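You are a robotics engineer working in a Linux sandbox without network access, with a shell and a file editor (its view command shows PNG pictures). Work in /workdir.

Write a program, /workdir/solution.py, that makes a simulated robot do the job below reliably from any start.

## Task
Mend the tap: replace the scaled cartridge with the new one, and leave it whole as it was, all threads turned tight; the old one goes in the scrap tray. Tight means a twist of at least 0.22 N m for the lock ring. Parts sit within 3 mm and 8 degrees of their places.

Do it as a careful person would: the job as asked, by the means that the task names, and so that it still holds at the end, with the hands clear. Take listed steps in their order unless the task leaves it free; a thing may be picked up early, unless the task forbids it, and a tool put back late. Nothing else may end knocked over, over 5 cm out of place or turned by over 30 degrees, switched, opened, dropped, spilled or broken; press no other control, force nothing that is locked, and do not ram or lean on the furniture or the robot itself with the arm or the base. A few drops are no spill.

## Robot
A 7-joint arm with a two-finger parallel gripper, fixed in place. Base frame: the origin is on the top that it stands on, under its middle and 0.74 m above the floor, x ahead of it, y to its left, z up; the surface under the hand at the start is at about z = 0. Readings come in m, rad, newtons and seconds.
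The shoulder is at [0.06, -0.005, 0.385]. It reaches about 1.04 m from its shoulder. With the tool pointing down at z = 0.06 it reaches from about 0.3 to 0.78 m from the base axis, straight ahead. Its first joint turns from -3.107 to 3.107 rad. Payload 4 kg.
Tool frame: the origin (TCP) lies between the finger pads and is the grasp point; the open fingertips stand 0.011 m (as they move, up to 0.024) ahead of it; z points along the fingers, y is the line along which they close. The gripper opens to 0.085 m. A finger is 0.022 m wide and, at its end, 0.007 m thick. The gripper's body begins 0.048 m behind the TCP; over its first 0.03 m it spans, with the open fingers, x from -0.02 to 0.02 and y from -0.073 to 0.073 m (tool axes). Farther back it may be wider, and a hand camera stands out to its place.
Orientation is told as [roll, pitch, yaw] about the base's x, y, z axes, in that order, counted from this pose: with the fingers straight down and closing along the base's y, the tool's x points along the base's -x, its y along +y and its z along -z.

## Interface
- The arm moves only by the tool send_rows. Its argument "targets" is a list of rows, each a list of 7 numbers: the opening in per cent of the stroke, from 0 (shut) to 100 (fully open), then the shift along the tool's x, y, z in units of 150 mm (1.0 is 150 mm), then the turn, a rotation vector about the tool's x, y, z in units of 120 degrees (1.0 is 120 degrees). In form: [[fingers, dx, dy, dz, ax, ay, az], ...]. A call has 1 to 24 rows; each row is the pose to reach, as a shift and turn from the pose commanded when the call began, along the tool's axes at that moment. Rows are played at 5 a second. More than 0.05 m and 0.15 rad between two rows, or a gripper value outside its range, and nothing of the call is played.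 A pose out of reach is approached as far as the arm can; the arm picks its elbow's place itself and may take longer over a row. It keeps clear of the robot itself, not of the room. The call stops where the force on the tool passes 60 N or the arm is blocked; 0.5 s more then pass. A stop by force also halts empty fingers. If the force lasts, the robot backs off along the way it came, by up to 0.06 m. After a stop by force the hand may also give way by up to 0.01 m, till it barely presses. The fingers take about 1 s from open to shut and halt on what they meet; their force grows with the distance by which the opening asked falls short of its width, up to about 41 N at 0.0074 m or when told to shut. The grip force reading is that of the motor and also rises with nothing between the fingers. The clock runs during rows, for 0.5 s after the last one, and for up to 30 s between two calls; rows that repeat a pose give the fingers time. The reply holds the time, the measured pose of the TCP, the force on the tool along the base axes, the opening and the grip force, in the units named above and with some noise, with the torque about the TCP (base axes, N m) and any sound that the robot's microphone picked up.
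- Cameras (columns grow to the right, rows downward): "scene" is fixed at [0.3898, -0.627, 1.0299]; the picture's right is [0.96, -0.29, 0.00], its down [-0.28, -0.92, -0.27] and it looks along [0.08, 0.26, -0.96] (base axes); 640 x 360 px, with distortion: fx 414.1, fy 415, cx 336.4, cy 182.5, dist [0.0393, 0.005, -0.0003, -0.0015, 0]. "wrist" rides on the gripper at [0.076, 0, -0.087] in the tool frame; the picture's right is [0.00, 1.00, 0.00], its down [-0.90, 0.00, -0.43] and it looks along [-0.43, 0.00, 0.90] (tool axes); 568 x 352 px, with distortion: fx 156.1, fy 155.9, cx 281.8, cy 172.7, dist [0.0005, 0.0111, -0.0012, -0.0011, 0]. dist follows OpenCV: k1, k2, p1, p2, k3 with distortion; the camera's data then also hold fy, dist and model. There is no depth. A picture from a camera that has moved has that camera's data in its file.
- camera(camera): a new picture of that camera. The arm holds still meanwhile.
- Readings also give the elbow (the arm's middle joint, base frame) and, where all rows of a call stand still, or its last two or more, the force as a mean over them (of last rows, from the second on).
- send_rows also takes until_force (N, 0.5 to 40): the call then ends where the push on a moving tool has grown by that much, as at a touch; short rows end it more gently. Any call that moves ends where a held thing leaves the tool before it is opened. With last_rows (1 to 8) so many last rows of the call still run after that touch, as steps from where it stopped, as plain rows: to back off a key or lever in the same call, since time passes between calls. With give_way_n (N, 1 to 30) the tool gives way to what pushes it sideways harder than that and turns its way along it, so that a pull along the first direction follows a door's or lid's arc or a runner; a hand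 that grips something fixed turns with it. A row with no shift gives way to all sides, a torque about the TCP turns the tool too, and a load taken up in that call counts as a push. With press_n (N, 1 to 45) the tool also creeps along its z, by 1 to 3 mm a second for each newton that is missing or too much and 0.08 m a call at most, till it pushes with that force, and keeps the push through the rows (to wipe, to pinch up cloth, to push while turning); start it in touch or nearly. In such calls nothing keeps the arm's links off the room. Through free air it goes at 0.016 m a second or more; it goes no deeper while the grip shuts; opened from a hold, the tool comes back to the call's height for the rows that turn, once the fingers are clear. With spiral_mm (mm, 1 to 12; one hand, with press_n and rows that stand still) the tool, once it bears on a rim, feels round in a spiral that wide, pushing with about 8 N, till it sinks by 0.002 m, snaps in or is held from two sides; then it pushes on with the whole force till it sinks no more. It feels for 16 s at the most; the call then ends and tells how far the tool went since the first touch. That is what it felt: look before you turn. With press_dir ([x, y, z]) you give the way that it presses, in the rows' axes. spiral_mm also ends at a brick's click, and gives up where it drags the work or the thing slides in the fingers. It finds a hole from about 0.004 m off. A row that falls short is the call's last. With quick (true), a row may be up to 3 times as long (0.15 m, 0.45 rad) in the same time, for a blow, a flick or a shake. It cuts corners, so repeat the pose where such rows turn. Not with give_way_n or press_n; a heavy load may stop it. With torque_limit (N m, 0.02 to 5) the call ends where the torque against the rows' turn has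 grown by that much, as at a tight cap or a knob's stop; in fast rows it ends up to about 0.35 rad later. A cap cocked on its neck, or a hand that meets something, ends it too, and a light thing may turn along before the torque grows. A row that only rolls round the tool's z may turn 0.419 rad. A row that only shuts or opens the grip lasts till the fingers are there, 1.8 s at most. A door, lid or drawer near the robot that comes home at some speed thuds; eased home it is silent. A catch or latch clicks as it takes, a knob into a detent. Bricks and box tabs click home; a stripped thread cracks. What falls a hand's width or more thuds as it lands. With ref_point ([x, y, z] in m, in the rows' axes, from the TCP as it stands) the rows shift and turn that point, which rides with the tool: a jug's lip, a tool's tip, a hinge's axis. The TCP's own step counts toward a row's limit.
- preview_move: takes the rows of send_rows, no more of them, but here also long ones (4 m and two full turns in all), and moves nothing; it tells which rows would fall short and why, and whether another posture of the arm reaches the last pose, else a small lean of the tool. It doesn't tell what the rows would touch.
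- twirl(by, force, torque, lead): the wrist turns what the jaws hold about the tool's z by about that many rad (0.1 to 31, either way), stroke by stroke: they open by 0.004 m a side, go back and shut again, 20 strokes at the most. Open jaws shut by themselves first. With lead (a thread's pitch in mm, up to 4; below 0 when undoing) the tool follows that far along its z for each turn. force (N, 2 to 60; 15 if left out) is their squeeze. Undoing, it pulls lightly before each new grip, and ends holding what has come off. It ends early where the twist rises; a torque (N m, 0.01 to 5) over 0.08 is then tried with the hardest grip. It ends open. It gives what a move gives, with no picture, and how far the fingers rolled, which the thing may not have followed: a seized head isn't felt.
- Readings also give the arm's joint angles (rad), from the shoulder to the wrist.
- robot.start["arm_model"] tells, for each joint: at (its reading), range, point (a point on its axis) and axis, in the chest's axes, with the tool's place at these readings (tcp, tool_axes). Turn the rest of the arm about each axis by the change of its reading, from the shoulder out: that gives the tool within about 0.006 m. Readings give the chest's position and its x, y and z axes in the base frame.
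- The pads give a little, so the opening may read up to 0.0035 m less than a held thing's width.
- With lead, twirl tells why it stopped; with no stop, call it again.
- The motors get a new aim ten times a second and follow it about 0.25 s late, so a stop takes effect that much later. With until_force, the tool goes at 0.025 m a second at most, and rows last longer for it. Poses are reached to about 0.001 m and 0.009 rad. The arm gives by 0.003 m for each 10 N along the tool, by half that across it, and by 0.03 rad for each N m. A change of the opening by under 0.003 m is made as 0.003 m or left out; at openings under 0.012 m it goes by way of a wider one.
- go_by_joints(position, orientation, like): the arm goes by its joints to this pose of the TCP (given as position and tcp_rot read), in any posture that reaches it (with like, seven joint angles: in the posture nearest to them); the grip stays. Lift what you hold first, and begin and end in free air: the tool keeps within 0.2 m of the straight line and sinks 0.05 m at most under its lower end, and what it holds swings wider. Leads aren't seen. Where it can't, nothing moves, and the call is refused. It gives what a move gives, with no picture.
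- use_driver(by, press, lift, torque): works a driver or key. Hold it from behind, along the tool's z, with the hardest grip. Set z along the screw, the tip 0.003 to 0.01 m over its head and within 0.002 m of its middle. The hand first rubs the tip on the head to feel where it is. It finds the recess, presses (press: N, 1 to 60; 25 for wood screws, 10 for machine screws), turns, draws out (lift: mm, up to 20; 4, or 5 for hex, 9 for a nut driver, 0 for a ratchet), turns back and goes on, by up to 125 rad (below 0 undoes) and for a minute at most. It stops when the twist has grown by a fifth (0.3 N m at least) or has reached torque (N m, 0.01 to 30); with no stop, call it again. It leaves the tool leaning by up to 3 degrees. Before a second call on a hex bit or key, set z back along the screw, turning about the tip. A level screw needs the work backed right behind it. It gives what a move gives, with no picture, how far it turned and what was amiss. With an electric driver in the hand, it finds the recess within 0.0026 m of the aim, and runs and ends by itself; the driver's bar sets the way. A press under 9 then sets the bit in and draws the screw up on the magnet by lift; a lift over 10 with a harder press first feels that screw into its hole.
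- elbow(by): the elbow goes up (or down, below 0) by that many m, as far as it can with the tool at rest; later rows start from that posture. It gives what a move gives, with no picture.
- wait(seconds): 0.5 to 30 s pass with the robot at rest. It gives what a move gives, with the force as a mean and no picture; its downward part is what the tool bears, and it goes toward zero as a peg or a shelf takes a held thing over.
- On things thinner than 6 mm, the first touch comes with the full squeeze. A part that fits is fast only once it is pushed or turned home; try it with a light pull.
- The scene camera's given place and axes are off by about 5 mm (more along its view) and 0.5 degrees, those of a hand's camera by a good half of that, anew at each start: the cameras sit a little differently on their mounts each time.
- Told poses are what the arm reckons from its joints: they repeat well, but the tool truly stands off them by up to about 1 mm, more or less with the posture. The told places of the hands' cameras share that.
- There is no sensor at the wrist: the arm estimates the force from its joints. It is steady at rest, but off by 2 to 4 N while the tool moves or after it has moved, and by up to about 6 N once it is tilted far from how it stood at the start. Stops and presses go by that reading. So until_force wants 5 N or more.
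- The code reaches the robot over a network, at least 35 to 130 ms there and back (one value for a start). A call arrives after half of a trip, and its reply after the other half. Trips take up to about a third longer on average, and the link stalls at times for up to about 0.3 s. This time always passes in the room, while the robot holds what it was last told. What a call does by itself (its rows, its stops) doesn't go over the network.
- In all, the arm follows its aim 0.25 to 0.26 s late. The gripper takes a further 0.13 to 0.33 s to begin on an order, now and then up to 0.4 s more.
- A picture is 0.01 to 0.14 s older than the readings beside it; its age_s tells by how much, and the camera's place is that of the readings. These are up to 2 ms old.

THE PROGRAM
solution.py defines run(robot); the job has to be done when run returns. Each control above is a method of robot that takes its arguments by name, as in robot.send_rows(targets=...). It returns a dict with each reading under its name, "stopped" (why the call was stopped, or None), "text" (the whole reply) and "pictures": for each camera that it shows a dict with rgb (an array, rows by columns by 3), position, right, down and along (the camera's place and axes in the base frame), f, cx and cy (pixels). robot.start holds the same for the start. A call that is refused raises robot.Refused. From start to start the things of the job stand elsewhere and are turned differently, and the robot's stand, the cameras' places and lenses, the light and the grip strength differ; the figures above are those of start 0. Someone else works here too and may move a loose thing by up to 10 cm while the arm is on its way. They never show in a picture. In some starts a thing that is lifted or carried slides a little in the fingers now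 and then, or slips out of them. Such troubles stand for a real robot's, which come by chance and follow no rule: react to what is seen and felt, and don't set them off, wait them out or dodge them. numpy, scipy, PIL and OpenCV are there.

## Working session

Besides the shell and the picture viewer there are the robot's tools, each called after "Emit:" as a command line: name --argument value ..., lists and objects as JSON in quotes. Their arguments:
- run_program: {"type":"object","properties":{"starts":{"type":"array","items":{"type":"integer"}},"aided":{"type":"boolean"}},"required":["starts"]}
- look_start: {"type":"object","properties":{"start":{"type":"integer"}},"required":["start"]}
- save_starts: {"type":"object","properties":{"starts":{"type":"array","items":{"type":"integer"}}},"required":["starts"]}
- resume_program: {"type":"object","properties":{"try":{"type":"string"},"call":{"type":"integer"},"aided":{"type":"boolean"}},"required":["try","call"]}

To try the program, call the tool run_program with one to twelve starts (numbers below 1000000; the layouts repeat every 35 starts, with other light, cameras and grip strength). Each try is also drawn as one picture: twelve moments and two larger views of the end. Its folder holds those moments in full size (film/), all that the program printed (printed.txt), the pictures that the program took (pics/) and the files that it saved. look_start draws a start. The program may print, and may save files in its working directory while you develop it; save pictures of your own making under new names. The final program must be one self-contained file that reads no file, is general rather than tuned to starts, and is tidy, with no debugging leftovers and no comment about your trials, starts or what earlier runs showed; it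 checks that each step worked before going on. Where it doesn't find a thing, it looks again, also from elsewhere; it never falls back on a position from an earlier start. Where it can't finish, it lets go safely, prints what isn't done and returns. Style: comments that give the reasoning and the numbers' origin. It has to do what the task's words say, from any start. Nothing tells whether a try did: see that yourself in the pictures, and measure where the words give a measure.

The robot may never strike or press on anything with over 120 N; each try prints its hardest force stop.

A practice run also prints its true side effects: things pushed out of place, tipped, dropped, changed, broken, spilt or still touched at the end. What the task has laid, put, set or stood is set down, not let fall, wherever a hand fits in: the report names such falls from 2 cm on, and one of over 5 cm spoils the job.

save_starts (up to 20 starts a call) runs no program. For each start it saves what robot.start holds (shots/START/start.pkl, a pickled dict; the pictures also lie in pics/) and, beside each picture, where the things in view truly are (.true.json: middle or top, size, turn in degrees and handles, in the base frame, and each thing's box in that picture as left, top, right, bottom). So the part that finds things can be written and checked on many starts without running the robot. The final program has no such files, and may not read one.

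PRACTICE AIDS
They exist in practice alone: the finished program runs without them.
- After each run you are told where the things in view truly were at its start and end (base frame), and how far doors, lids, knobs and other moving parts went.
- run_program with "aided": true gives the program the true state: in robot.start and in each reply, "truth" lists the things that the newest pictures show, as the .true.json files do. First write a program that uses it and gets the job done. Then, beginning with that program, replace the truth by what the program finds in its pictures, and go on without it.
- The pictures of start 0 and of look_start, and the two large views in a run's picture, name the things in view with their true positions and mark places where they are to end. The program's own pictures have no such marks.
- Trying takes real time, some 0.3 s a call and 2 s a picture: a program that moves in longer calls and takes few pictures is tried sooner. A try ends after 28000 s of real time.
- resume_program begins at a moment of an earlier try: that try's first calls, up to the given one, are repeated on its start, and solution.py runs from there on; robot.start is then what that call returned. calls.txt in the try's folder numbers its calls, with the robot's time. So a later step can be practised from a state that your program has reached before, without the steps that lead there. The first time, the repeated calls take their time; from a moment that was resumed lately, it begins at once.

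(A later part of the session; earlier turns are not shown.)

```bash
                                           for pose in arm.route(at(arm.p, level), at(p, level), R)):
                level = min(level + 0.02, TRAVEL_Z)
        # A hand that starts higher than it need be sinks on the way, where the arm reaches farther.
        end = min(level, max(p[2], TRAVEL_Z))
        arrived = level < arm.p[2] + 0.002 or arm.line(at(arm.p, level))
        arrived = arrived and arm.play(arm.route(at(arm.p, level), at(p, end), R))
        arrived = arrived and arm.line(p, R)
        self.check_hold()
        if not arrived and np.linalg.norm(arm.p - p) > 0.005:
            say('go failed', p, arm.p, arm.reply["text"][:300])  #D
            raise Trouble("the arm was stopped on its way")

    def check_hold(self):
        """Raise if the part is no longer in the fingers; it is then believed to be where they lost it."""
        if self.hold and abs(self.arm.opening - self.hold.part.width) > 0.004:
            part = self.hold.part
            self.forget_hold()
            raise Trouble(f"the {part.name} slipped out of the fingers")

    def forget_hold(self):
        part, arm = self.hold.part, self.arm
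        part.foot, part.yaw = arm.p + arm.R @ self.hold.foot, yaw_of(arm.R @ self.hold.axes)
        part.on_tap = apart(part.foot, self.bench.tap) < 0.012
        self.hold = None

    def grip(self, part):
        """Shut the fingers on the part; their opening tells whether it is between them."""
        arm = self.arm
        arm.open_to(0.0)
        say('grip', part.name, arm.opening, arm.reply["grasp_force"])  #D
        if abs(arm.opening - part.width) > 0.004:
            arm.open_to(part.wide)
            raise Trouble(f"the fingers missed the {part.name}")

    def take_hold(self, part):
        """Note how the gripped part lies in the hand; the fingers have drawn it to their middle."""
        arm = self.arm
        foot, axes = (part.foot - arm.p) @ arm.R * [1, 0, 1], arm.R.T @ spin(part.yaw)
        if part.sides == 4:     # a square stem is turned square to the pads
            axes = arm.R.T @ spin(yaw_of(arm.R) + np.pi / 2 * np.round((part.yaw - yaw_of(arm.R)) / (np.pi / 2)))
        self.hold, part.foot, part.on_tap = Hold(part, foot, axes), None, False

    def lift(self, height, step):
        """Lift the held part straight up till its foot is at this height."""
        arm = self.arm
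        arm.rise(max(height - (arm.p + arm.R @ self.hold.foot)[2], 0), step=step, rest=1)
        self.check_hold()

    def let_go(self):
        """Open, and rise till the fingertips are over the part."""
        part, arm = self.hold.part, self.arm
        self.forget_hold()
        arm.open_to(part.wide)
        arm.resync()
        arm.line(at(arm.p, part.foot[2] + part.height + 0.035), step=0.015)

    def close_in(self, p, R):
        """Bring the open fingers down round a part, feeling for anything in their way."""
        arm = self.arm
        if not arm.line(p, R, step=0.004, until_force=10) and not arm.line(p, R, step=0.002, until_force=7):
            raise Trouble("the fingers met something on their way down")
        arm.settle(p, R)

    def overhead(self, xy, z, R):
        """The TCP at the height z that puts the camera straight over xy."""
        return at(xy[:2] - (R @ self.rig.place)[:2], z)

    def look_down(self, xy, z):
        """A picture from straight over a place, with the TCP at the height z or as little above as will do."""
        posts, blocks = hand_posts(self.arm.opening, self.hold), self.bench.blocks()
        axes = [self.arm.wound(xy, winding, lean) for winding in around(12) for lean in (0.0, 0.3)]
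        poses = [(self.overhead(xy, z + more, R), R) for R in axes for more in (0.0, 0.05, 0.12)]
        self.go(*pick(poses, lambda p, R: self.comfort(p, R, posts, blocks) - 0.2 * p[2], "a place to look from"))
        return self.look()

    def scan(self, near, finder, what):
        """Look along the board, first near the given place, till finder(view, place) gives something."""
        arm = self.arm
        places = sorted((self.bench.spot(along, 0) for along in (-0.3, -0.1, 0.1, 0.3)), key=lambda xy: apart(xy, near))
        for winding in (0.0, 1.6, -1.6):
            for xy in [near[:2]] + places:
                R = arm.wound(xy, winding)
                p = self.overhead(xy, TRAVEL_Z, R)
                self.go(at(arm.shoulder[:2] + np.clip(arm.radius(p), 0.32, 0.66) * heading(arm.bearing(p)), p[2]), R)
                found = finder(self.look(), xy)
                if found is not None:
                    return found
        raise Trouble(f"{what} is nowhere to be seen")

    def spot_part(self, part, view, near, half, pitch):
        """Where within `half` of a place the view shows the part standing, or None."""
        bench = self.bench
        places = at(near, 0) + square_grid(half, pitch)
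        places[:, 2] = bench.ground(places)
        taken = [bench.tap] + [other.foot for other in bench.parts if other is not part and other.foot is not None]
        free = np.all([np.linalg.norm(places[:, :2] - place[:2], axis=1) > 0.03 for place in taken], 0)
        if not free.any():
            return None
        middle, R = at(near, BOARD_Z), spin(part.yaw)
        score, foot = part.shape.search(view, middle, R, places[free] - middle)
        foot, _, share = part.shape.fit([view], foot, R, [0.003, 0.003, 1e-4, 1e-4, 1e-4, 1e-4])
        say('spot', part.name, foot, round(score, 2), round(share, 2))  #D
        return foot if score > SEEN and share > FITS else None

    def seek(self, part, near):
        """Search the whole board for a loose part."""
        part.foot = self.scan(near, lambda view, xy: self.spot_part(part, view, xy, 0.15, 0.003), f"the {part.name}")
        part.on_tap = False

    def find(self, part):
        """Find a loose part from close above, wherever it has got to, and give that view."""
        for _ in range(5):
            view = self.look_down(part.foot, part.foot[2] + part.height + 0.04)
            foot = self.spot_part(part, view, part.foot, 0.07, 0.002)
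            if foot is None:
                self.seek(part, part.foot)
                continue
            moved, part.foot = apart(foot, part.foot), foot
            if moved < 0.012:
                if part.pointer:
                    score, part.yaw = part.pointer([view], foot, np.eye(3), ALL_TURNS)
                    say('pointer', round(score, 2), np.degrees(part.yaw))  #D
                return view
        raise Trouble(f"the {part.name} does not stay where it is seen")

    def fetch(self, part, home):
        """Take a loose part up, if possible with a grip that can also bring it to the foot and yaw `home`."""
        arm, bench = self.arm, self.bench

        def score(twist, lean):
            R, there = attitude(part.yaw + twist, lean), attitude(home[1] + twist, lean)
            onward = max(arm.ease(part.grasp(home[0], there), there), -1.0)
            return self.comfort(part.grasp(part.foot, R), R, hand_posts(part.wide), bench.blocks(but=part)) + onward

        for _ in range(5):
            arm.open_to(part.wide)
            views = [self.find(part)]
            grips = [(twist, lean) for twist in around(part.sides) for lean in (0.0, 0.15, 0.3, 0.45, 0.6)]
            twist, lean = pick(grips, score, f"the {part.name}")
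            R = attitude(part.yaw + twist, lean)
            say('fetch', part.name, 'twist', np.degrees(twist), 'lean', lean, 'winding', arm.winding(part.foot, R))  #D
            # Someone may move it as the hand comes near, so it is seen again from over it and from round it.
            self.go(part.grasp(part.foot + UP * (part.height - part.tips + 0.008), R), R)
            if not self.still_there(part, views):
                continue
            self.close_in(part.grasp(part.foot, R), R)
            if self.still_there(part, views):
                arm.settle(part.grasp(part.foot, R), R)
                self.grip(part)
                self.take_hold(part)
                self.lift(bench.ground(arm.p) + 0.03, 0.005)
                return
        raise Trouble(f"the {part.name} keeps moving")

    def still_there(self, part, views):
        """Take one more view and refine the part's place with it, unless it shows that the part has moved."""
        view, R = self.look(), spin(part.yaw)
        score, seen = part.shape.search(view, part.foot, R, square_grid(0.02, 0.001))
        say('again', part.name, round(score, 2), (seen - part.foot) * 1000)  #D
        if score < 0.3 or apart(seen, part.foot) > 0.0035:
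            return False
        views.append(view)
        before = part.foot  #D
        part.foot, _, share = part.shape.fit(views, part.foot, R, UPRIGHT)
        say('   joint', (part.foot - before) * 1000, part.foot, round(share, 2))  #D
        return True

    def regard(self):
        """See how the part lies in the hand now: it may have slid down, turned, or tipped between the pads."""
        hold, part, view = self.hold, self.hold.part, self.look()
        tcp, R, _ = view.hand
        foot, axes = tcp + R @ hold.foot, R @ hold.axes
        score, foot = part.shape.search(view, foot, axes, np.outer(np.arange(-0.012, 0.0025, 0.0005), UP))
        if part.handle:
            axes = axes @ spin(part.pointer([view], foot, axes, np.arange(-0.4, 0.4, 0.008))[1])
        level = spin(yaw_of(R))
        foot, axes, share = part.shape.fit([view], foot, axes, [0.0004, 1e-4, 0.002, 1e-4, 0.03 if part.pointer else 0.005, 1e-4],
                                           level, part.tips + 0.008)
        say('regard', part.name, round(score, 2), round(share, 2), 'foot', (foot - tcp - R @ hold.foot) @ level * 1000,  #D
            'turn', np.degrees(Rotation.from_matrix(axes @ (R @ hold.axes).T).as_rotvec() @ level))  #D
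        hold.foot, hold.axes = (foot - tcp) @ R, R.T @ axes

    def stand(self, foot, yaw):
        """Stand the held part down at a place, and let go only when it bears on the ground."""
        arm, hold = self.arm, self.hold
        self.go(*hold.pose(foot + 0.018 * UP, yaw))
        for _ in range(4):      # a stop in free air is the force reading's drift
            touched = arm.feel(0.03, 5.0, 0.0015)
            self.check_hold()
            gap = (arm.p + arm.R @ hold.foot)[2] - foot[2]
            say('stand', hold.part.name, touched, round(gap * 1000, 1))  #D
            if touched and (gap < 0.003 or arm.feel(0.003, 5.0)):
                self.let_go()
                return
        raise Trouble(f"the {hold.part.name} found no ground")

    def park(self):
        """Stand the held part on a free place of the board, near the tap and easy to take it up from."""
        arm, bench, hold = self.arm, self.bench, self.hold
        posts, blocks = hand_posts(hold.part.wide, hold), bench.blocks()
        spots = [bench.spot(along, across) for along in np.arange(-0.38, 0.39, 0.02) for across in np.arange(-0.1, 0.11, 0.025)]
        places = [(at(xy, BOARD_Z), bench.board[2] + turn) for xy in spots if 0.34 < arm.radius(xy) < 0.66 for turn in around(8)]
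        foot, yaw = pick(places, lambda foot, yaw: self.comfort(*hold.pose(foot, yaw), posts, blocks, 0.05)
                         - 0.04 * apart(foot, bench.tap), "a free place")
        say('park', hold.part.name, foot, 'room', bench.room(*hold.pose(foot, yaw), posts, blocks))  #D
        self.stand(foot, yaw)
        hold.part.foot = foot
        self.confirm_standing(hold.part)

    def confirm_standing(self, part):
        foot = self.spot_part(part, self.look(), part.foot, 0.01, 0.001)
        if foot is None:
            self.find(part)
        else:
            part.foot = foot
E
cat > dev/src/50_job.py <<'E'


PITCH = 0.0015              # of the ring's thread, which is about three turns long
HALF_STROKE = 1.5           # the wrist turns the ring from this winding on one side to the other
# Where a part jams on its way onto the tap, it is tried again this far off: (x, y, yaw).
NUDGES = [(0, 0, 0)] + [(*(size * heading(angle)), turn) for size, turns in ((0.001, (0.05, -0.05)), (0.002, (0.11, -0.11)))
                        for angle, turn in zip(around(6), 3 * turns)]


class Job:
    """The mend, step by step."""

    def __init__(self, robot):
        self.lever = Part("lever", LEVER, 0.0234, 0.030, width=0.046, tips=0.0036, sides=2, entry=0.191, seat=0.1726,
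                          proud=0.002, pointer=handle_turn, handle=0.085)
        self.shroud = Part("shroud", SHROUD, 0.0278, 0.027, width=0.0545, tips=0.003, sides=12, entry=0.163, seat=0.1447,
                           proud=0.002)
        self.ring = Part("lock ring", RING, 0.024, 0.0153, width=0.047, tips=0.0025, sides=12, entry=0.159, seat=0.1475,
                         proud=0.0045)
        self.old = Part("scaled cartridge", SCALED, 0.0175, 0.068, width=0.0237, tips=0.039, sides=12, entry=NECK_TOP,
                        seat=0.1225)
        self.new = Part("new cartridge", CARTRIDGE, 0.0175, 0.068, width=0.0088, tips=0.0515, sides=4, entry=NECK_TOP,
                        seat=0.1225, pointer=lug_turn, on_tap=False)
        self.robot, self.bench = robot, Bench([self.lever, self.shroud, self.ring, self.old, self.new])
        self.hand = Hand(robot, self.bench)
        self.arm = self.hand.arm

    def steps(self):
        """(what it is, the part that it handles, how it is done), in the leaflet's order."""
        return [("find the tap", None, self.find_tap),
                ("find the tray and the new cartridge", None, self.find_others),
                ("take the lever off", self.lever, self.take_off),
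                ("take the shroud off", self.shroud, self.take_off),
                ("take the lock ring off", self.ring, self.take_off),
                ("put the scaled cartridge in the tray", self.old, self.scrap),
                ("put the new cartridge in", self.new, self.put_on),
                ("screw the lock ring tight", self.ring, self.put_on),
                ("snap the shroud on", self.shroud, self.put_on),
                ("snap the lever on", self.lever, self.put_on)]

    # ---- finding the kit

    def glimpses(self):
        """Views of the bench: those of the start, then new ones from ever other places."""
        yield View(self.robot.start["pictures"]["scene"])
        for bearing in (self.arm.bearing(self.arm.p), -1.5, -0.7, 0.0, 0.7, 1.5):
            xy = self.arm.shoulder[:2] + 0.42 * heading(bearing)
            self.hand.go(at(xy, 0.42), self.arm.wound(xy))
            yield self.hand.look()
            yield View(self.robot.camera(camera="scene")["pictures"]["scene"])

    def find_tap(self):
        """Find board and tap, and calibrate the hand's camera on them."""
        for view in self.glimpses():
            board = rough_board(view)
            plinth = None if board is None else rough_plinth(view, board)
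            say('glimpse', board, plinth)  #D
            found = None if plinth is None else self.survey(board, plinth)
            if found is not None:
                self.bench.tap, self.bench.board = found
                for part in (self.lever, self.shroud, self.ring, self.old):
                    part.foot, part.yaw = at(self.bench.tap, part.seat), self.bench.tap[2]
                return
        raise Trouble("the tap is nowhere to be seen")

    def survey(self, board, plinth):
        """Look at a supposed tap from above and from all round: (tap, board), or None if it is none."""
        arm, hand, shots = self.arm, self.hand, []

        def shoot(xy, z, winding):
            hand.go(at(xy, z), arm.wound(xy, winding))
            shots.append((hand.look(), arm.p, arm.R))
            return shots[-1][0]

        for winding in (0.0, 1.5, -1.5):    # glare can hide the lever's dots from one side
            view = shoot(plinth, 0.36, winding)
            nearer = rough_board(view)
            board = board if nearer is None else nearer
            seen = rough_plinth(view, board)
            if seen is None:
                continue
            plinth = seen
            score, red, blue = find_dots(view, plinth[:2], 0.05, HUB_Z)
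            say('survey', board, plinth, round(score, 2))  #D
            if score > DOTS_CLEAR:
                break
        else:
            return None
        # The plinth gives the finer yaw, the dots tell which end of it is which.
        yaw = direction(red - blue) - np.pi / 2
        yaw += wrap(2 * (plinth[2] - yaw)) / 2
        tap = np.r_[(red + blue) / 2 - DOTS[0] * heading(yaw), yaw]
        for z, winding in ((0.27, 0.77), (0.235, 2.3), (0.235, -0.77), (0.27, -2.3), (0.235, 0.0)):
            shoot(tap, z, winding)
        return hand.rig.calibrate(shots, tap, board)

    def find_others(self):
        """Both stand on the board behind the tap, so the search starts there."""
        behind = self.bench.tap[:2] + 0.2 * heading(self.bench.tap[2])
        self.find_tray(behind)
        self.hand.seek(self.new, behind)

    def find_tray(self, near):
        self.bench.tray = self.hand.scan(near, lambda view, _: rough_tray(view, self.bench.board), "the tray")
        say('tray', self.bench.tray)  #D

    def measure(self, shape, low, high, half=0.008):
        """Where this shape is on the tap, its foot between two heights; None if it is not there.

        A view from straight above fixes x and y, one from the side of that the height."""
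        hand, tap = self.hand, self.bench.tap
        z = self.bench.tap_top() + 0.042
        above = hand.look_down(tap, z)
        hand.go(at(tap, z), attitude(yaw_of(self.arm.R)))
        aside, R = hand.look(), spin(tap[2])
        score, foot = shape.search(above, at(tap, low + 0.004), R, square_grid(half, 0.001))
        score_aside, foot = shape.search(aside, foot, R, np.outer(np.arange(low, high, 0.001) - foot[2], UP))
        foot, _, share = shape.fit([above, aside], foot, R, UPRIGHT)
        say('measure', round(score, 2), round(score_aside, 2), round(share, 2), (foot[:2] - tap[:2]) * 1000, round(foot[2], 4),  #D
            'plinth', (fit_plinth(aside, tap)[0] - tap) * 1000, fit_plinth(aside, tap)[1])  #D
        return foot if max(score, score_aside) > 0.4 and share > FITS else None

    def examine(self, part, above=0.012):
        """Find a part on the tap, up to `above` over its seat; False if it is not there."""
        say('examine', part.name)  #D
        foot = self.measure(SUNK if part is self.new else part.shape, part.seat - 0.004, part.seat + above)
        if foot is not None:
            part.foot, part.on_tap = foot, True
        return foot is not None

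    def note_axis(self, foot):
        """The tap stands loose and creeps a little under the work, so its axis is kept up to date."""
        self.bench.tap[:2] = foot[:2]

    # ---- taking apart

    def take(self, part, lean=0.0):
        """Get the part into the hand, from the tap or from wherever it stands."""
        arm, hand, tap = self.arm, self.hand, self.bench.tap
        if hand.hold:
            return
        if not part.on_tap:
            hand.fetch(part, (at(tap, part.seat), tap[2]))
            return
        foot = at(tap, part.foot[2])
        axes = [(attitude(part.yaw + twist, lean),) for twist in around(part.sides)]
        R, = pick(axes, lambda R: arm.ease(part.grasp(foot, R), R), f"the {part.name}")
        if part is self.ring:
            R = arm.wound(tap, -HALF_STROKE)
        self.surround(part, R)
        if part is self.ring:
            self.unscrew()
        else:
            hand.grip(part)
        hand.take_hold(part)
        # Lever and shroud pop off at about 8 N; a slow start keeps the arm from jumping then.
        hand.lift(foot[2] + 0.012, 0.002)
        hand.lift(self.bench.tap_top() + 0.015, 0.008)
        say('off', part.name, arm.sounds)  #D

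    def surround(self, part, R):
        """Put the open fingers round a part on the tap."""
        self.arm.open_to(part.wide)
        foot = at(self.bench.tap, part.foot[2])
        self.hand.go(part.grasp(foot + UP * (part.height - part.tips + 0.006), R), R)
        self.hand.close_in(part.grasp(foot, R), R)

    def stroke(self, sense, push=0.0, **options):
        """Grip the ring anew and turn it half a turn along its thread, up for sense 1, down for -1.

        Gives whether the stroke ran to its end."""
        arm, ring, tap = self.arm, self.ring, self.bench.tap
        start = arm.wound(tap, -sense * HALF_STROKE)
        p = ring.grasp(at(tap, ring.foot[2]), start)
        arm.open_to(ring.wide)
        arm.resync()
        arm.play(arm.route(p, p, start))
        arm.settle(p, start)
        self.hand.grip(ring)
        rise = sense * PITCH * HALF_STROKE / np.pi
        whole = arm.line(arm.aim_p + (rise - push) * UP, arm.wound(tap, sense * HALF_STROKE), **options)
        ring.foot = at(tap, ring.foot[2] + PITCH * (arm.winding(tap, arm.R) + sense * HALF_STROKE) / (2 * np.pi))
        return whole

    def unscrew(self):
        """Turn the ring till a light pull lifts it, and keep hold of it."""
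        arm, ring = self.arm, self.ring
        for _ in range(12):
            self.stroke(1)
            if ring.foot[2] > ring.seat + ring.proud - 0.001:
                # A ring that still holds keeps the arm back by all of the 3 mm, with about 10 N.
                before = arm.p[2]
                arm.rise(0.003, rest=2)
                say('pull', round((arm.p[2] - before) * 1000, 1), arm.opening)  #D
                if arm.p[2] - before > 0.0018:
                    ring.foot = ring.foot + (arm.p[2] - before) * UP
                    return
                arm.rise(-0.003)
        arm.open_to(ring.wide)
        raise Trouble("the lock ring does not come off")

    def take_off(self, part):
        """Take a part off the tap and park it. Its height beforehand is the one to come back to."""
        if part.on_tap and not part.seen:
            if not self.examine(part):
                raise Trouble(f"the {part.name} is not seen on the tap")
            part.seat, part.seen = part.foot[2], True
            self.note_axis(part.foot)
        if part.on_tap or self.hand.hold:
            self.take(part)
            self.hand.park()

    def scrap(self, part):
        """Stand the old cartridge in the tray. For a far tray the hand leans, and grips it so from the first."""
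        arm, hand, bench = self.arm, self.hand, self.bench

        def ease(lean):
            R = arm.wound(bench.tray, 0.0, lean)
            return arm.ease(part.grasp(at(bench.tray[:2] + 0.01 * heading(arm.bearing(bench.tray)), TRAY_FLOOR), R), R)

        lean = max((0.6, 0.45, 0.3, 0.15, 0.0), key=ease)
        self.take(part, lean)
        for _ in range(4):
            # It need not stand in the very middle: the tray has 30 mm to spare round it.
            inward = -heading(arm.bearing(bench.tray))
            places = [(at(bench.tray[:2] + shift * inward, TRAY_FLOOR), yaw) for shift in (0, 0.01, 0.02) for yaw in around(24)]
            foot, yaw = pick(places, lambda foot, yaw: arm.ease(*hand.hold.pose(foot, yaw)) - apart(foot, bench.tray), "the tray")
            hand.go(*hand.hold.pose(foot + 0.05 * UP, yaw))
            tray = rough_tray(hand.look(), bench.board)
            say('tray', tray, 'lean', lean)  #D
            if tray is None:
                self.find_tray(bench.tray)
                continue
            moved, bench.tray = apart(tray, bench.tray), tray
            if moved < 0.012:
                break
        else:
            raise Trouble("the tray does not stay where it is seen")
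        hand.stand(foot, yaw)
        hand.confirm_standing(part)
        if apart(part.foot, bench.tray) > 0.04:
            raise Trouble("the scaled cartridge is not in the tray")

    # ---- building up

    def put_on(self, part):
        """Bring a part to its seat on the tap and make it fast there."""
        if part is self.new and not part.on_tap and not self.hand.hold:
            neck = self.measure(NECK, BODY_TOP - 0.004, BODY_TOP + 0.004)
            if neck is None:
                raise Trouble("the tap's empty neck is not seen")
            self.note_axis(neck)
        if not self.rests(part):
            self.take(part)
            if self.arm.ease(*self.hand.hold.pose(at(self.bench.tap, part.seat), self.bench.tap[2])) == -np.inf:
                self.hand.park()        # it could be reached only with a grip that is no good at the tap
                self.take(part)
            self.lower(part)
            if not (self.examine(part) and self.rests(part)):
                raise Trouble(f"the {part.name} does not sit down on the tap")
        if part is self.ring:
            self.tighten()
        elif part is not self.new:
            self.snap(part)

    def rests(self, part):
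        return part.on_tap and part.foot[2] < part.seat + part.proud + 0.003

    def lower(self, part):
        """Thread the held part onto the tap till it rests there, and let go."""
        arm, hand, tap = self.arm, self.hand, self.bench.tap
        hold, rest = hand.hold, part.seat + part.proud

        def height():
            return (arm.p + arm.R @ hold.foot)[2]

        hand.go(*hold.pose(at(tap, self.bench.tap_top() + 0.018), tap[2]))
        hand.regard()
        level = part.entry + 0.005
        arm.settle(*hold.pose(at(tap, height()), tap[2]), hold.foot)
        arm.feel(height() - level, 8.0, 0.002)
        for dx, dy, turn in NUDGES:
            hand.check_hold()
            # Once it is in, the tap holds it sideways, and only its yaw is left to try.
            inside = height() < part.entry - 0.004
            xy = (arm.p + arm.R @ hold.foot)[:2] if inside else tap[:2] + [dx, dy]
            pose = hold.pose(at(xy, height() + 0.003 * bool(turn)), tap[2] + turn * bool(part.pointer))
            arm.line(*pose)
            arm.settle(*pose, hold.foot)
            touched = arm.feel(height() - rest + 0.006, 6.0)
            hand.check_hold()
            say('lower', part.name, dx, dy, turn, touched, round((height() - rest) * 1000, 1), arm.reply["contact_force"], arm.sounds)  #D
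            if height() < rest + 0.0035:
                hand.let_go()
                return
        raise Trouble(f"the {part.name} jams on the tap")

    def snap(self, part):
        """Press a part home with the fingertips, since it would slide through a grip at the 25 N needed."""
        arm, hand, tap = self.arm, self.hand, self.bench.tap
        opening = 0.030 if part is self.shroud else 0.012      # on the shroud, astride the cartridge's collar
        arm.open_to(opening)
        for force in (30.0, 40.0):
            hand.go(at(tap, part.foot[2] + part.height + finger_lead(opening) + 0.004), arm.wound(tap))
            arm.sounds.clear()
            arm.feel(0.024, force, 0.0012)
            say('press', part.name, arm.p[2], arm.reply["contact_force"], arm.sounds)  #D
            arm.resync()
            arm.rise(0.02, step=0.01)
            heard = any("snap" in sound for sound in arm.sounds)
            if self.examine(part) and part.foot[2] < part.seat + part.proud * (0.8 if heard else 0.4):
                self.note_axis(part.foot)
                return
        raise Trouble(f"the {part.name} does not snap home")

    def tighten(self):
        """Screw the ring down till it bears with well over the 0.22 N m asked."""
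        arm, ring, tap = self.arm, self.ring, self.bench.tap
        self.surround(ring, arm.wound(tap, HALF_STROKE))
        for _ in range(14):
            # The push of 1 mm, some 3 N, starts the thread.
            whole = self.stroke(-1, push=0.001, torque_limit=0.3)
            say('stroke', whole, round(arm.winding(tap, arm.R), 2), round(arm.twist, 2), round(ring.foot[2], 4), arm.sounds)  #D
            if (not whole or arm.twist > 0.25) and self.nip_up():
                break
        else:
            arm.open_to(ring.wide)
            raise Trouble("the lock ring does not get tight")
        arm.open_to(ring.wide)
        if not (self.examine(ring) and ring.foot[2] < ring.seat + 0.0015):
            raise Trouble("the lock ring binds before it is home")
        self.note_axis(ring.foot)

    def nip_up(self):
        """Turn on in small steps and tell whether the ring is tight; the torque stop also trips on noise.

        A free ring reads 0.16 N m at most in the mean. A weak grip slips at about 0.4 N m."""
        twists = []
        for _ in range(18):
            self.arm.line(R=spin(-0.02) @ self.arm.aim_R)
            twists.append(self.arm.twist)
            if len(twists) > 2 and np.mean(twists[-3:]) > 0.55:
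                break
        say('nip', np.round(twists, 2), self.arm.sounds)  #D
        return np.mean(twists[-3:]) > 0.55 or np.mean(twists[-8:]) > 0.32

    # ---- when things go wrong

    def recover(self, part):
        """Get the hand free, and find out where the part is now."""
        arm, hand = self.arm, self.hand
        arm.resync()
        if hand.hold:
            if apart(arm.p, self.bench.tap) < 0.03:
                hand.lift(self.bench.tap_top() + 0.015, 0.003)
            hand.park()
            return
        arm.open_to(STROKE)
        if part.on_tap and self.examine(part, 0.045):
            return
        hand.seek(part, part.foot)

    def attempt(self, what, part, action):
        """Do one step, and make good what goes wrong in it up to four times."""
        for left in range(4, -1, -1):
            try:
                if left < 4 and part:
                    self.recover(part)
                say('STEP', what)  #D
                return action(part) if part else action()
            except (Trouble, self.robot.Refused) as trouble:
                print(f"{what}: {trouble}")
                if not left:
                    raise Trouble(str(trouble)) from None

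    def withdraw(self):
        """Stand down what is held, and take the hand up and away from everything."""
        arm, hand = self.arm, self.hand
        try:
            if hand.hold:
                self.recover(hand.hold.part)
        except (Trouble, self.robot.Refused):
            if hand.hold:       # there is no good place, so it is set on whatever lies under it
                arm.feel(0.3, 6.0, 0.003)
        arm.open_to(STROKE)
        arm.resync()
        arm.line(at(arm.p, max(arm.p[2], 0.33)))


def run(robot):
    job = Job(robot)
    steps = job.steps()
    try:
        while steps:
            job.attempt(*steps[0])
            del steps[0]
        print("The tap is mended, and the scaled cartridge stands in the tray.")
    except Trouble:
        print("Not done: " + "; ".join(what for what, _, _ in steps) + ".")
    job.withdraw()
E
sed -i 's/^    on_tap: bool = True$/    on_tap: bool = True\n    seen: bool = False          # whether `seat` has been measured/' dev/src/30_bench.py
cat > dev/debug_tail.py <<'E'


# ---------------------------------------------------------------- development wrapper
import pickle, traceback, time
np.set_printoptions(precision=4, suppress=True, linewidth=200)
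_plain_run, _LOG, _S = run, None, {'clock': 0, 'pics': [], 'truth': {}}


def say(*a):
    print(f"{_S['clock']:.0f} #{len(_S['pics'])}", *a, file=_LOG, flush=True)


class Spy:
    def __init__(self, robot):
        self.robot, self.start, self.Refused = robot, robot.start, robot.Refused
        self.last = robot.start

    def __getattr__(self, name):
        def call(**k):
            rep = getattr(self.robot, name)(**k)
            if name == 'camera':
                P = dict(rep['pictures'][k['camera']])
                P['rgb'] = cv2.imencode('.png', P['rgb'])[1]
                P.update(opening=self.last['opening'], tcp=self.last['position'], rot=self.last['tcp_rot'], cam=k['camera'],
                         truth=rep.get('truth'))
                _S['pics'].append(P)
            else:
                self.last = rep
                _S['clock'] = rep['clock']
                why = rep['stopped'] or ''
                if why and 'as much as was asked' not in why and 'torque grew' not in why: say('  !stopped', why[:120])
                if 'out of reach' in rep['text']: say('  !short', rep['position'])
                for line in rep['text'].splitlines():
                    if line.startswith('heard'): say('  !' + line[:80])
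            if rep.get('truth') and name == 'camera':
                for t in rep['truth']:
                    if t['name'] in ('tap lever', 'dome shroud', 'lock ring', 'cartridge', 'scaled cartridge'):
                        now = (t['centre'], t['yaw'], t['tilt'])
                        if _S['truth'].get(t['name']) != now: say('      truth', t['name'], *now)
                        _S['truth'][t['name']] = now
            return rep
        return call


def run(robot):
    global _LOG
    import builtins
    _LOG = open('log.txt', 'w')
    jobs, make = [], Job.__init__
    Job.__init__ = lambda self, r: (jobs.append(self), make(self, r))[1]
    globals()['print'] = lambda *a, **k: builtins.print(*a, **k) if 'file' in k else (builtins.print(*a), say('PRINT', *a))
    try:
        _plain_run(Spy(robot))
    except Exception:
        print(traceback.format_exc()[-900:])
    finally:
        say('END cpu', round(time.process_time()))
        j = jobs[0]
        pickle.dump(dict(pics=_S['pics'], rig=j.hand.rig.__dict__, tap=j.bench.tap, board=j.bench.board, tray=j.bench.tray), open('db2.pkl', 'wb'))
E
cat > dev/build.py <<'E'
"""python3 dev/build.py [final]: concatenate dev/src into solution.py (debug lines end in #D)."""
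import glob,sys
src=''.join(open(f).read() for f in sorted(glob.glob('/workdir/dev/src/*.py')))
if 'final' in sys.argv: src=''.join(l for l in src.splitlines(True) if not l.rstrip().endswith('#D'))
else: src+=open('/workdir/dev/debug_tail.py').read()
compile(src,'solution.py','exec'); open('/workdir/solution.py','w').write(src); print(len(src.splitlines()),'lines')
E
cp solution.py dev/solution_aided_old.py; python3 dev/build.py; python3 -m pyflakes solution.py 2>&1 | head
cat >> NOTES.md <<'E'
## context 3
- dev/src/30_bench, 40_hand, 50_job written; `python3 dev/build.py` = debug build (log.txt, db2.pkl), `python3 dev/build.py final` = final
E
```

```text
/dev/vda        252G  2.4G   79G   3% /
{"position": [0.0054, -0.4841, 0.3215], "right": [0.6622, 0.7493, 0.0011], "down": [0.6769, -0.5987, 0.4281], "along": [0.3214, -0.2829, -0.9037], "f": 156.1, "cx": 281.8, "cy": 172.7, "fy": 155.9, "dist": [0.0005, 0.0111, -0.0012, -0.0011, 0], "model": "radial", "age_s": 0.041}

000_scene.json
000_scene.png
000_wrist.json
000_wrist.png
002_wrist.json
1527 lines
python3.13: No module named pyflakes
```

Emit:
run_program --starts '[0,19]' --aided true

```text
start 0: the program ran to its end; ended at 665 s after 445 calls; force stops 0; side effects: none; picture: runs/023_start0/film.png
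truly, at the start (base frame, m): mixer tap middle [0.324, -0.374, 0.083], turned 15.0 degrees; cartridge middle [0.612, -0.478, 0.043], turned 104.0 degrees; dome shroud middle [0.353, -0.366, 0.158], turned 15.0 degrees; tap lever middle [0.322, -0.374, 0.188], turned 15.0 degrees; scrap tray top [0.652, -0.35, 0.013], turned 172.0 degrees; mixer tap leaflet middle [0.515, -0.005, 0.133], turned -9.0 degrees; mixer tap kit board middle [0.417, -0.372, 0.005], turned 2.0 degrees
truly, at the end (base frame, m): mixer tap middle [0.324, -0.374, 0.083], turned 15.0 degrees; dome shroud middle [0.353, -0.366, 0.158], turned 15.0 degrees; tap lever middle [0.322, -0.375, 0.188], turned 17.0 degrees; scaled cartridge middle [0.654, -0.348, 0.047], turned 30.0 degrees; scrap tray top [0.652, -0.35, 0.013], turned 172.0 degrees; mixer tap kit board middle [0.417, -0.372, 0.005], turned 2.0 degrees; scrap tray middle [0.652, -0.35, 0.023], turned 172.0 degrees
The tap is mended, and the scaled cartridge stands in the tray.

start 19: the program ran to its end; ended at 687 s after 467 calls; force stops 0; side effects: none; picture: runs/023_start19/film.png
truly, at the start (base frame, m): mixer tap middle [0.241, -0.319, 0.083], turned -9.0 degrees; cartridge middle [0.465, -0.33, 0.043], turned -54.0 degrees; dome shroud middle [0.27, -0.323, 0.158], turned -9.0 degrees; tap lever middle [0.239, -0.318, 0.188], turned -9.0 degrees; scrap tray top [0.657, -0.312, 0.013], turned -1.0 degrees; mixer tap kit board middle [0.336, -0.324, 0.005], turned -1.0 degrees
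truly, at the end (base frame, m): mixer tap middle [0.241, -0.319, 0.083], turned -9.0 degrees; dome shroud middle [0.27, -0.324, 0.158], turned -9.0 degrees; tap lever middle [0.239, -0.318, 0.188], turned -9.0 degrees; scaled cartridge middle [0.657, -0.31, 0.047], turned 30.0 degrees; scrap tray top [0.657, -0.312, 0.013], turned -1.0 degrees; mixer tap kit board middle [0.336, -0.324, 0.005], turned -1.0 degrees; mixer tap leaflet middle [0.393, -0.005, 0.133], turned -1.0 degrees
snap the shroud on: the shroud does not snap home
The tap is mended, and the scaled cartridge stands in the tray.
```

```bash
cd /workdir && wc -l dev/src/* | tail -12; cut -c1-200 runs/023_start19/log.txt | grep -v "truth"
```

```text
   88 dev/src/00_head.py
  121 dev/src/10_arm.py
   87 dev/src/20_view.py
   74 dev/src/21_coarse.py
   62 dev/src/22_edges.py
  172 dev/src/23_shapes.py
  100 dev/src/24_rig.py
  108 dev/src/30_bench.py
  256 dev/src/40_hand.py
  400 dev/src/50_job.py
 1468 total
0 #0 STEP find the tap
0 #0 glimpse [ 0.326  -0.341  -0.0349] [ 0.226 -0.341  3.002]
6 #1 survey [ 0.329  -0.324  -0.0349] [ 0.234 -0.319  3.002] 0.19
29 #6 cal [-1.5819  2.1569  3.3049] [-0.28    0.0056  0.2937] [-0.8657  0.3147  0.    ] [ 0.2704 -0.3233 -0.1625] dots 5 0.08804136343999808
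29 #6 STEP find the tray and the new cartridge
32 #7 tray [ 0.6559 -0.3087  0.    ]
34 #8 spot new cartridge [ 0.4658 -0.3288  0.009 ] 0.72 1.0
34 #8 STEP take the lever off
34 #8 examine lever
39 #10 measure 0.36 0.48 0.85 [-0.2949  0.2568] 0.1724 plinth [ 0.1013  0.1734 -2.5166] 91
51 #10 grip lever 0.0462 36.0
53 #10   !heard: pop
54 #10 off lever ['pop']
54 #10 park lever [-0.0246 -0.3404  0.009 ] room 0.06171652653331417
63 #10 stand lever True -0.6
66 #11 spot lever [-0.0249 -0.3425  0.009 ] 0.75 0.85
66 #11 STEP take the shroud off
66 #11 examine shroud
72 #13 measure 0.51 0.52 0.48 [0.2528 0.8687] 0.1423 plinth [ 0.5057 -0.1095  0.2743] 101
80 #13 grip shroud 0.0555 35.8
82 #13   !heard: pop
84 #13 off shroud ['pop', 'pop']
84 #13 park shroud [ 0.4982 -0.2274  0.009 ] room 0.039266329634538175
94 #13 stand shroud True -2.2
96 #14 spot shroud [ 0.4991 -0.2258  0.009 ] 0.73 0.57
96 #14 STEP take the lock ring off
96 #14 examine lock ring
104 #16 measure 0.91 0.73 0.79 [ 0.0187 -1.221 ] 0.1476 plinth [-0.0215 -0.9755 -0.698 ] 106
116 #16 grip lock ring 0.0485 36.0
131 #16 grip lock ring 0.0477 36.1
150 #16 grip lock ring 0.0477 35.7
168 #16 grip lock ring 0.0485 35.5
186 #16 grip lock ring 0.0485 36.0
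193 #16 pull 0.0 0.0485
204 #16 grip lock ring 0.0474 35.7
211 #16 pull 0.0 0.0474
223 #16 grip lock ring 0.0481 36.1
230 #16 pull 3.2 0.0481
233 #16 off lock ring ['pop', 'pop']
233 #16 park lock ring [ 0.5535 -0.4288  0.009 ] room 0.03847259398209756
241 #16 stand lock ring True 0.1
244 #17 spot lock ring [ 0.5528 -0.4291  0.009 ] 0.81 0.73
244 #17 STEP put the scaled cartridge in the tray
261 #17 grip scaled cartridge 0.0237 36.8
265 #17 off scaled cartridge ['pop', 'pop']
270 #18 tray [ 0.6559 -0.3087  0.    ] lean 0.0
277 #18 stand scaled cartridge True -0.5
280 #19 spot scaled cartridge [ 0.6569 -0.3081  0.013 ] 0.86 0.75
280 #19 STEP put the new cartridge in
286 #21 measure 0.82 0.7 0.84 [-0.1622  0.3857] 0.1436 plinth [0.0679 0.2197 0.434 ] 94
291 #22 spot new cartridge [ 0.466  -0.3286  0.009 ] 0.93 1.0
291 #22 pointer 0.58 -54.357708278286296
291 #22 fetch new cartridge twist -180.0 lean 0.0 winding -0.2682388686690871
293 #23 again new cartridge 0.82 [1. 0. 0.]
293 #23    joint [ 0.0508 -0.0718 -1.0856] [ 0.466  -0.3287  0.0079] 0.98
299 #24 again new cartridge 0.83 [0. 1. 0.]
299 #24    joint [-0.0353 -0.0158  0.1853] [ 0.466  -0.3287  0.0081] 0.96
303 #24 grip new cartridge 0.0089 37.1
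310 #25 regard new cartridge 0.81 0.8 foot [ 0.8051  0.0033 -1.139 ] turn [ 0.     -0.7564  0.    ]
328 #25 lower new cartridge 0 0 0 True -1.2 [1.1, -1.3, -0.1] ['pop', 'pop']
332 #25 examine new cartridge
337 #27 measure 0.96 0.83 0.93 [0.6616 0.1555] 0.1214 plinth [ 0.5289 -0.3541 -1.4452] 111
337 #27 STEP screw the lock ring tight
342 #28 spot lock ring [ 0.5521 -0.4289  0.009 ] 0.81 0.87
342 #28 fetch lock ring twist -180.0 lean 0.0 winding 0.6925256640136017
345 #29 again lock ring 0.79 [0. 0. 0.]
345 #29    joint [ 0.1736  0.0259 -1.0476] [ 0.5522 -0.4289  0.0079] 0.87
348 #30 again lock ring 0.83 [0. 0. 0.]
348 #30    joint [ 0.0398 -0.0186 -0.0439] [ 0.5523 -0.4289  0.0079] 0.83
351 #30 grip lock ring 0.0474 36.4
358 #31 regard lock ring 0.8 0.82 foot [-0.3083 -0.0121  0.5293] turn [ 0.     -0.0536 -0.    ]
372 #31 lower lock ring 0 0 0 True -0.5 [0.5, -1.4, -1.6] ['pop', 'pop']
375 #31 examine lock ring
380 #33 measure 0.94 0.78 0.75 [ 0.2978 -0.056 ] 0.1515 plinth [ 0.5126 -0.1391  0.9609] 100
394 #33 grip lock ring 0.0481 36.5
399 #33 stroke True -1.49 0.14 0.1508 ['pop', 'pop']
413 #33 grip lock ring 0.0474 35.6
420 #33 stroke True -1.5 0.02 0.1501 ['pop', 'pop']
432 #33 grip lock ring 0.0485 36.0
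440 #33 stroke True -1.5 0.11 0.1494 ['pop', 'pop']
453 #33 grip lock ring 0.0485 36.1
459 #33 stroke True -1.5 0.04 0.1487 ['pop', 'pop']
473 #33 grip lock ring 0.0477 35.9
480 #33 stroke True -1.49 0.19 0.148 ['pop', 'pop']
490 #33 grip lock ring 0.0481 36.1
496 #33 stroke True -1.51 -0.06 0.1472 ['pop', 'pop']
511 #33 grip lock ring 0.0485 36.6
514 #33 stroke False 0.36 -0.12 0.147 ['pop', 'pop']
517 #33 nip [0.28 0.39 0.56 0.7  0.63] ['pop', 'pop']
519 #33 examine lock ring
523 #35 measure 0.94 0.72 0.77 [ 0.2299 -0.406 ] 0.1472 plinth [ 0.2876 -0.3649  0.2394] 105
523 #35 STEP snap the shroud on
530 #36 spot shroud [ 0.4988 -0.2263  0.009 ] 0.8 0.88
530 #36 fetch shroud twist 90.0 lean 0.0 winding 0.45021516378428705
532 #37 again shroud 0.74 [0. 0. 0.]
532 #37    joint [ 0.1195 -0.0491 -0.6786] [ 0.4989 -0.2263  0.0083] 0.72
536 #38 again shroud 0.71 [0. 0. 0.]
536 #38    joint [ 0.0283 -0.0725  0.1637] [ 0.4989 -0.2264  0.0085] 0.72
538 #38 grip shroud 0.0544 36.1
546 #39 regard shroud 0.46 0.77 foot [-0.0615  0.0305  0.5361] turn [-0.     -0.0939 -0.    ]
567 #39 lower shroud 0 0 0 True 2.1 [0.0, -0.3, -0.2] ['pop', 'pop']
570 #39 examine shroud
575 #41 measure 0.41 0.44 0.61 [-0.2467 -0.2487] 0.1465 plinth [-0.0117  0.3168 -0.164 ] 102
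583 #41   !heard: snap
583 #41 press shroud 0.1953 [-0.4, 1.4, 2.5] ['snap']
584 #41 examine shroud
589 #43 measure 0.4 0.41 0.64 [-0.3677 -0.2963] 0.1453 plinth [-0.0016  0.1631  0.7716] 96
595 #43 press shroud 0.1944 [0.1, -0.1, -1.4] []
596 #43 examine shroud
600 #45 measure 0.41 0.41 0.5 [-0.0765  1.6388] 0.1436 plinth [-0.0489 -0.081  -0.5218] 95
600 #45 PRINT snap the shroud on: the shroud does not snap home
602 #45 examine shroud
606 #47 measure 0.41 0.43 0.61 [-0.1544 -0.2354] 0.1452 plinth [ 0.3436  0.3149 -0.509 ] 102
606 #47 STEP snap the shroud on
614 #47 press shroud 0.1952 [-0.1, -0.9, 0.8] []
615 #47 examine shroud
620 #49 measure 0.4 0.44 0.49 [0.2415 1.6844] 0.1427 plinth [-0.0187  0.0748  0.8006] 95
620 #49 STEP snap the lever on
628 #50 spot lever [-0.0247 -0.3419  0.009 ] 0.81 0.94
628 #50 pointer 0.8 -90.55394196035128
628 #50 fetch lever twist -180.0 lean 0.0 winding 0.23273282470042034
632 #51 again lever 0.75 [0. 0. 0.]
632 #51    joint [ 0.0128 -0.1014 -0.5152] [-0.0246 -0.342   0.0085] 0.86
637 #52 again lever 0.71 [0. 0. 0.]
637 #52    joint [-0.1224 -0.0432 -0.213 ] [-0.0248 -0.342   0.0083] 0.82
640 #52 grip lever 0.0462 35.7
647 #53 regard lever 0.56 0.89 foot [-0.2963 -0.0007 -0.0423] turn [ 0.0009 -0.4122 -1.0699]
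660 #53 lower lever 0 0 0 True -0.6 [0.4, -2.0, 0.2] []
663 #53 examine lever
668 #55 measure 0.32 0.51 0.86 [-0.3508 -1.0675] 0.1739 plinth [-0.2635 -1.3774 -1.6918] 89
677 #55   !heard: snap
677 #55 press lever 0.2264 [-1.1, -0.3, 0.3] ['snap']
678 #55 examine lever
683 #57 measure 0.33 0.5 0.84 [-0.3489 -1.5381] 0.1724 plinth [-0.0338 -1.9026 -1.1389] 87
683 #57 PRINT The tap is mended, and the scaled cartridge stands in the tray.
687 #57 END cpu 9
```

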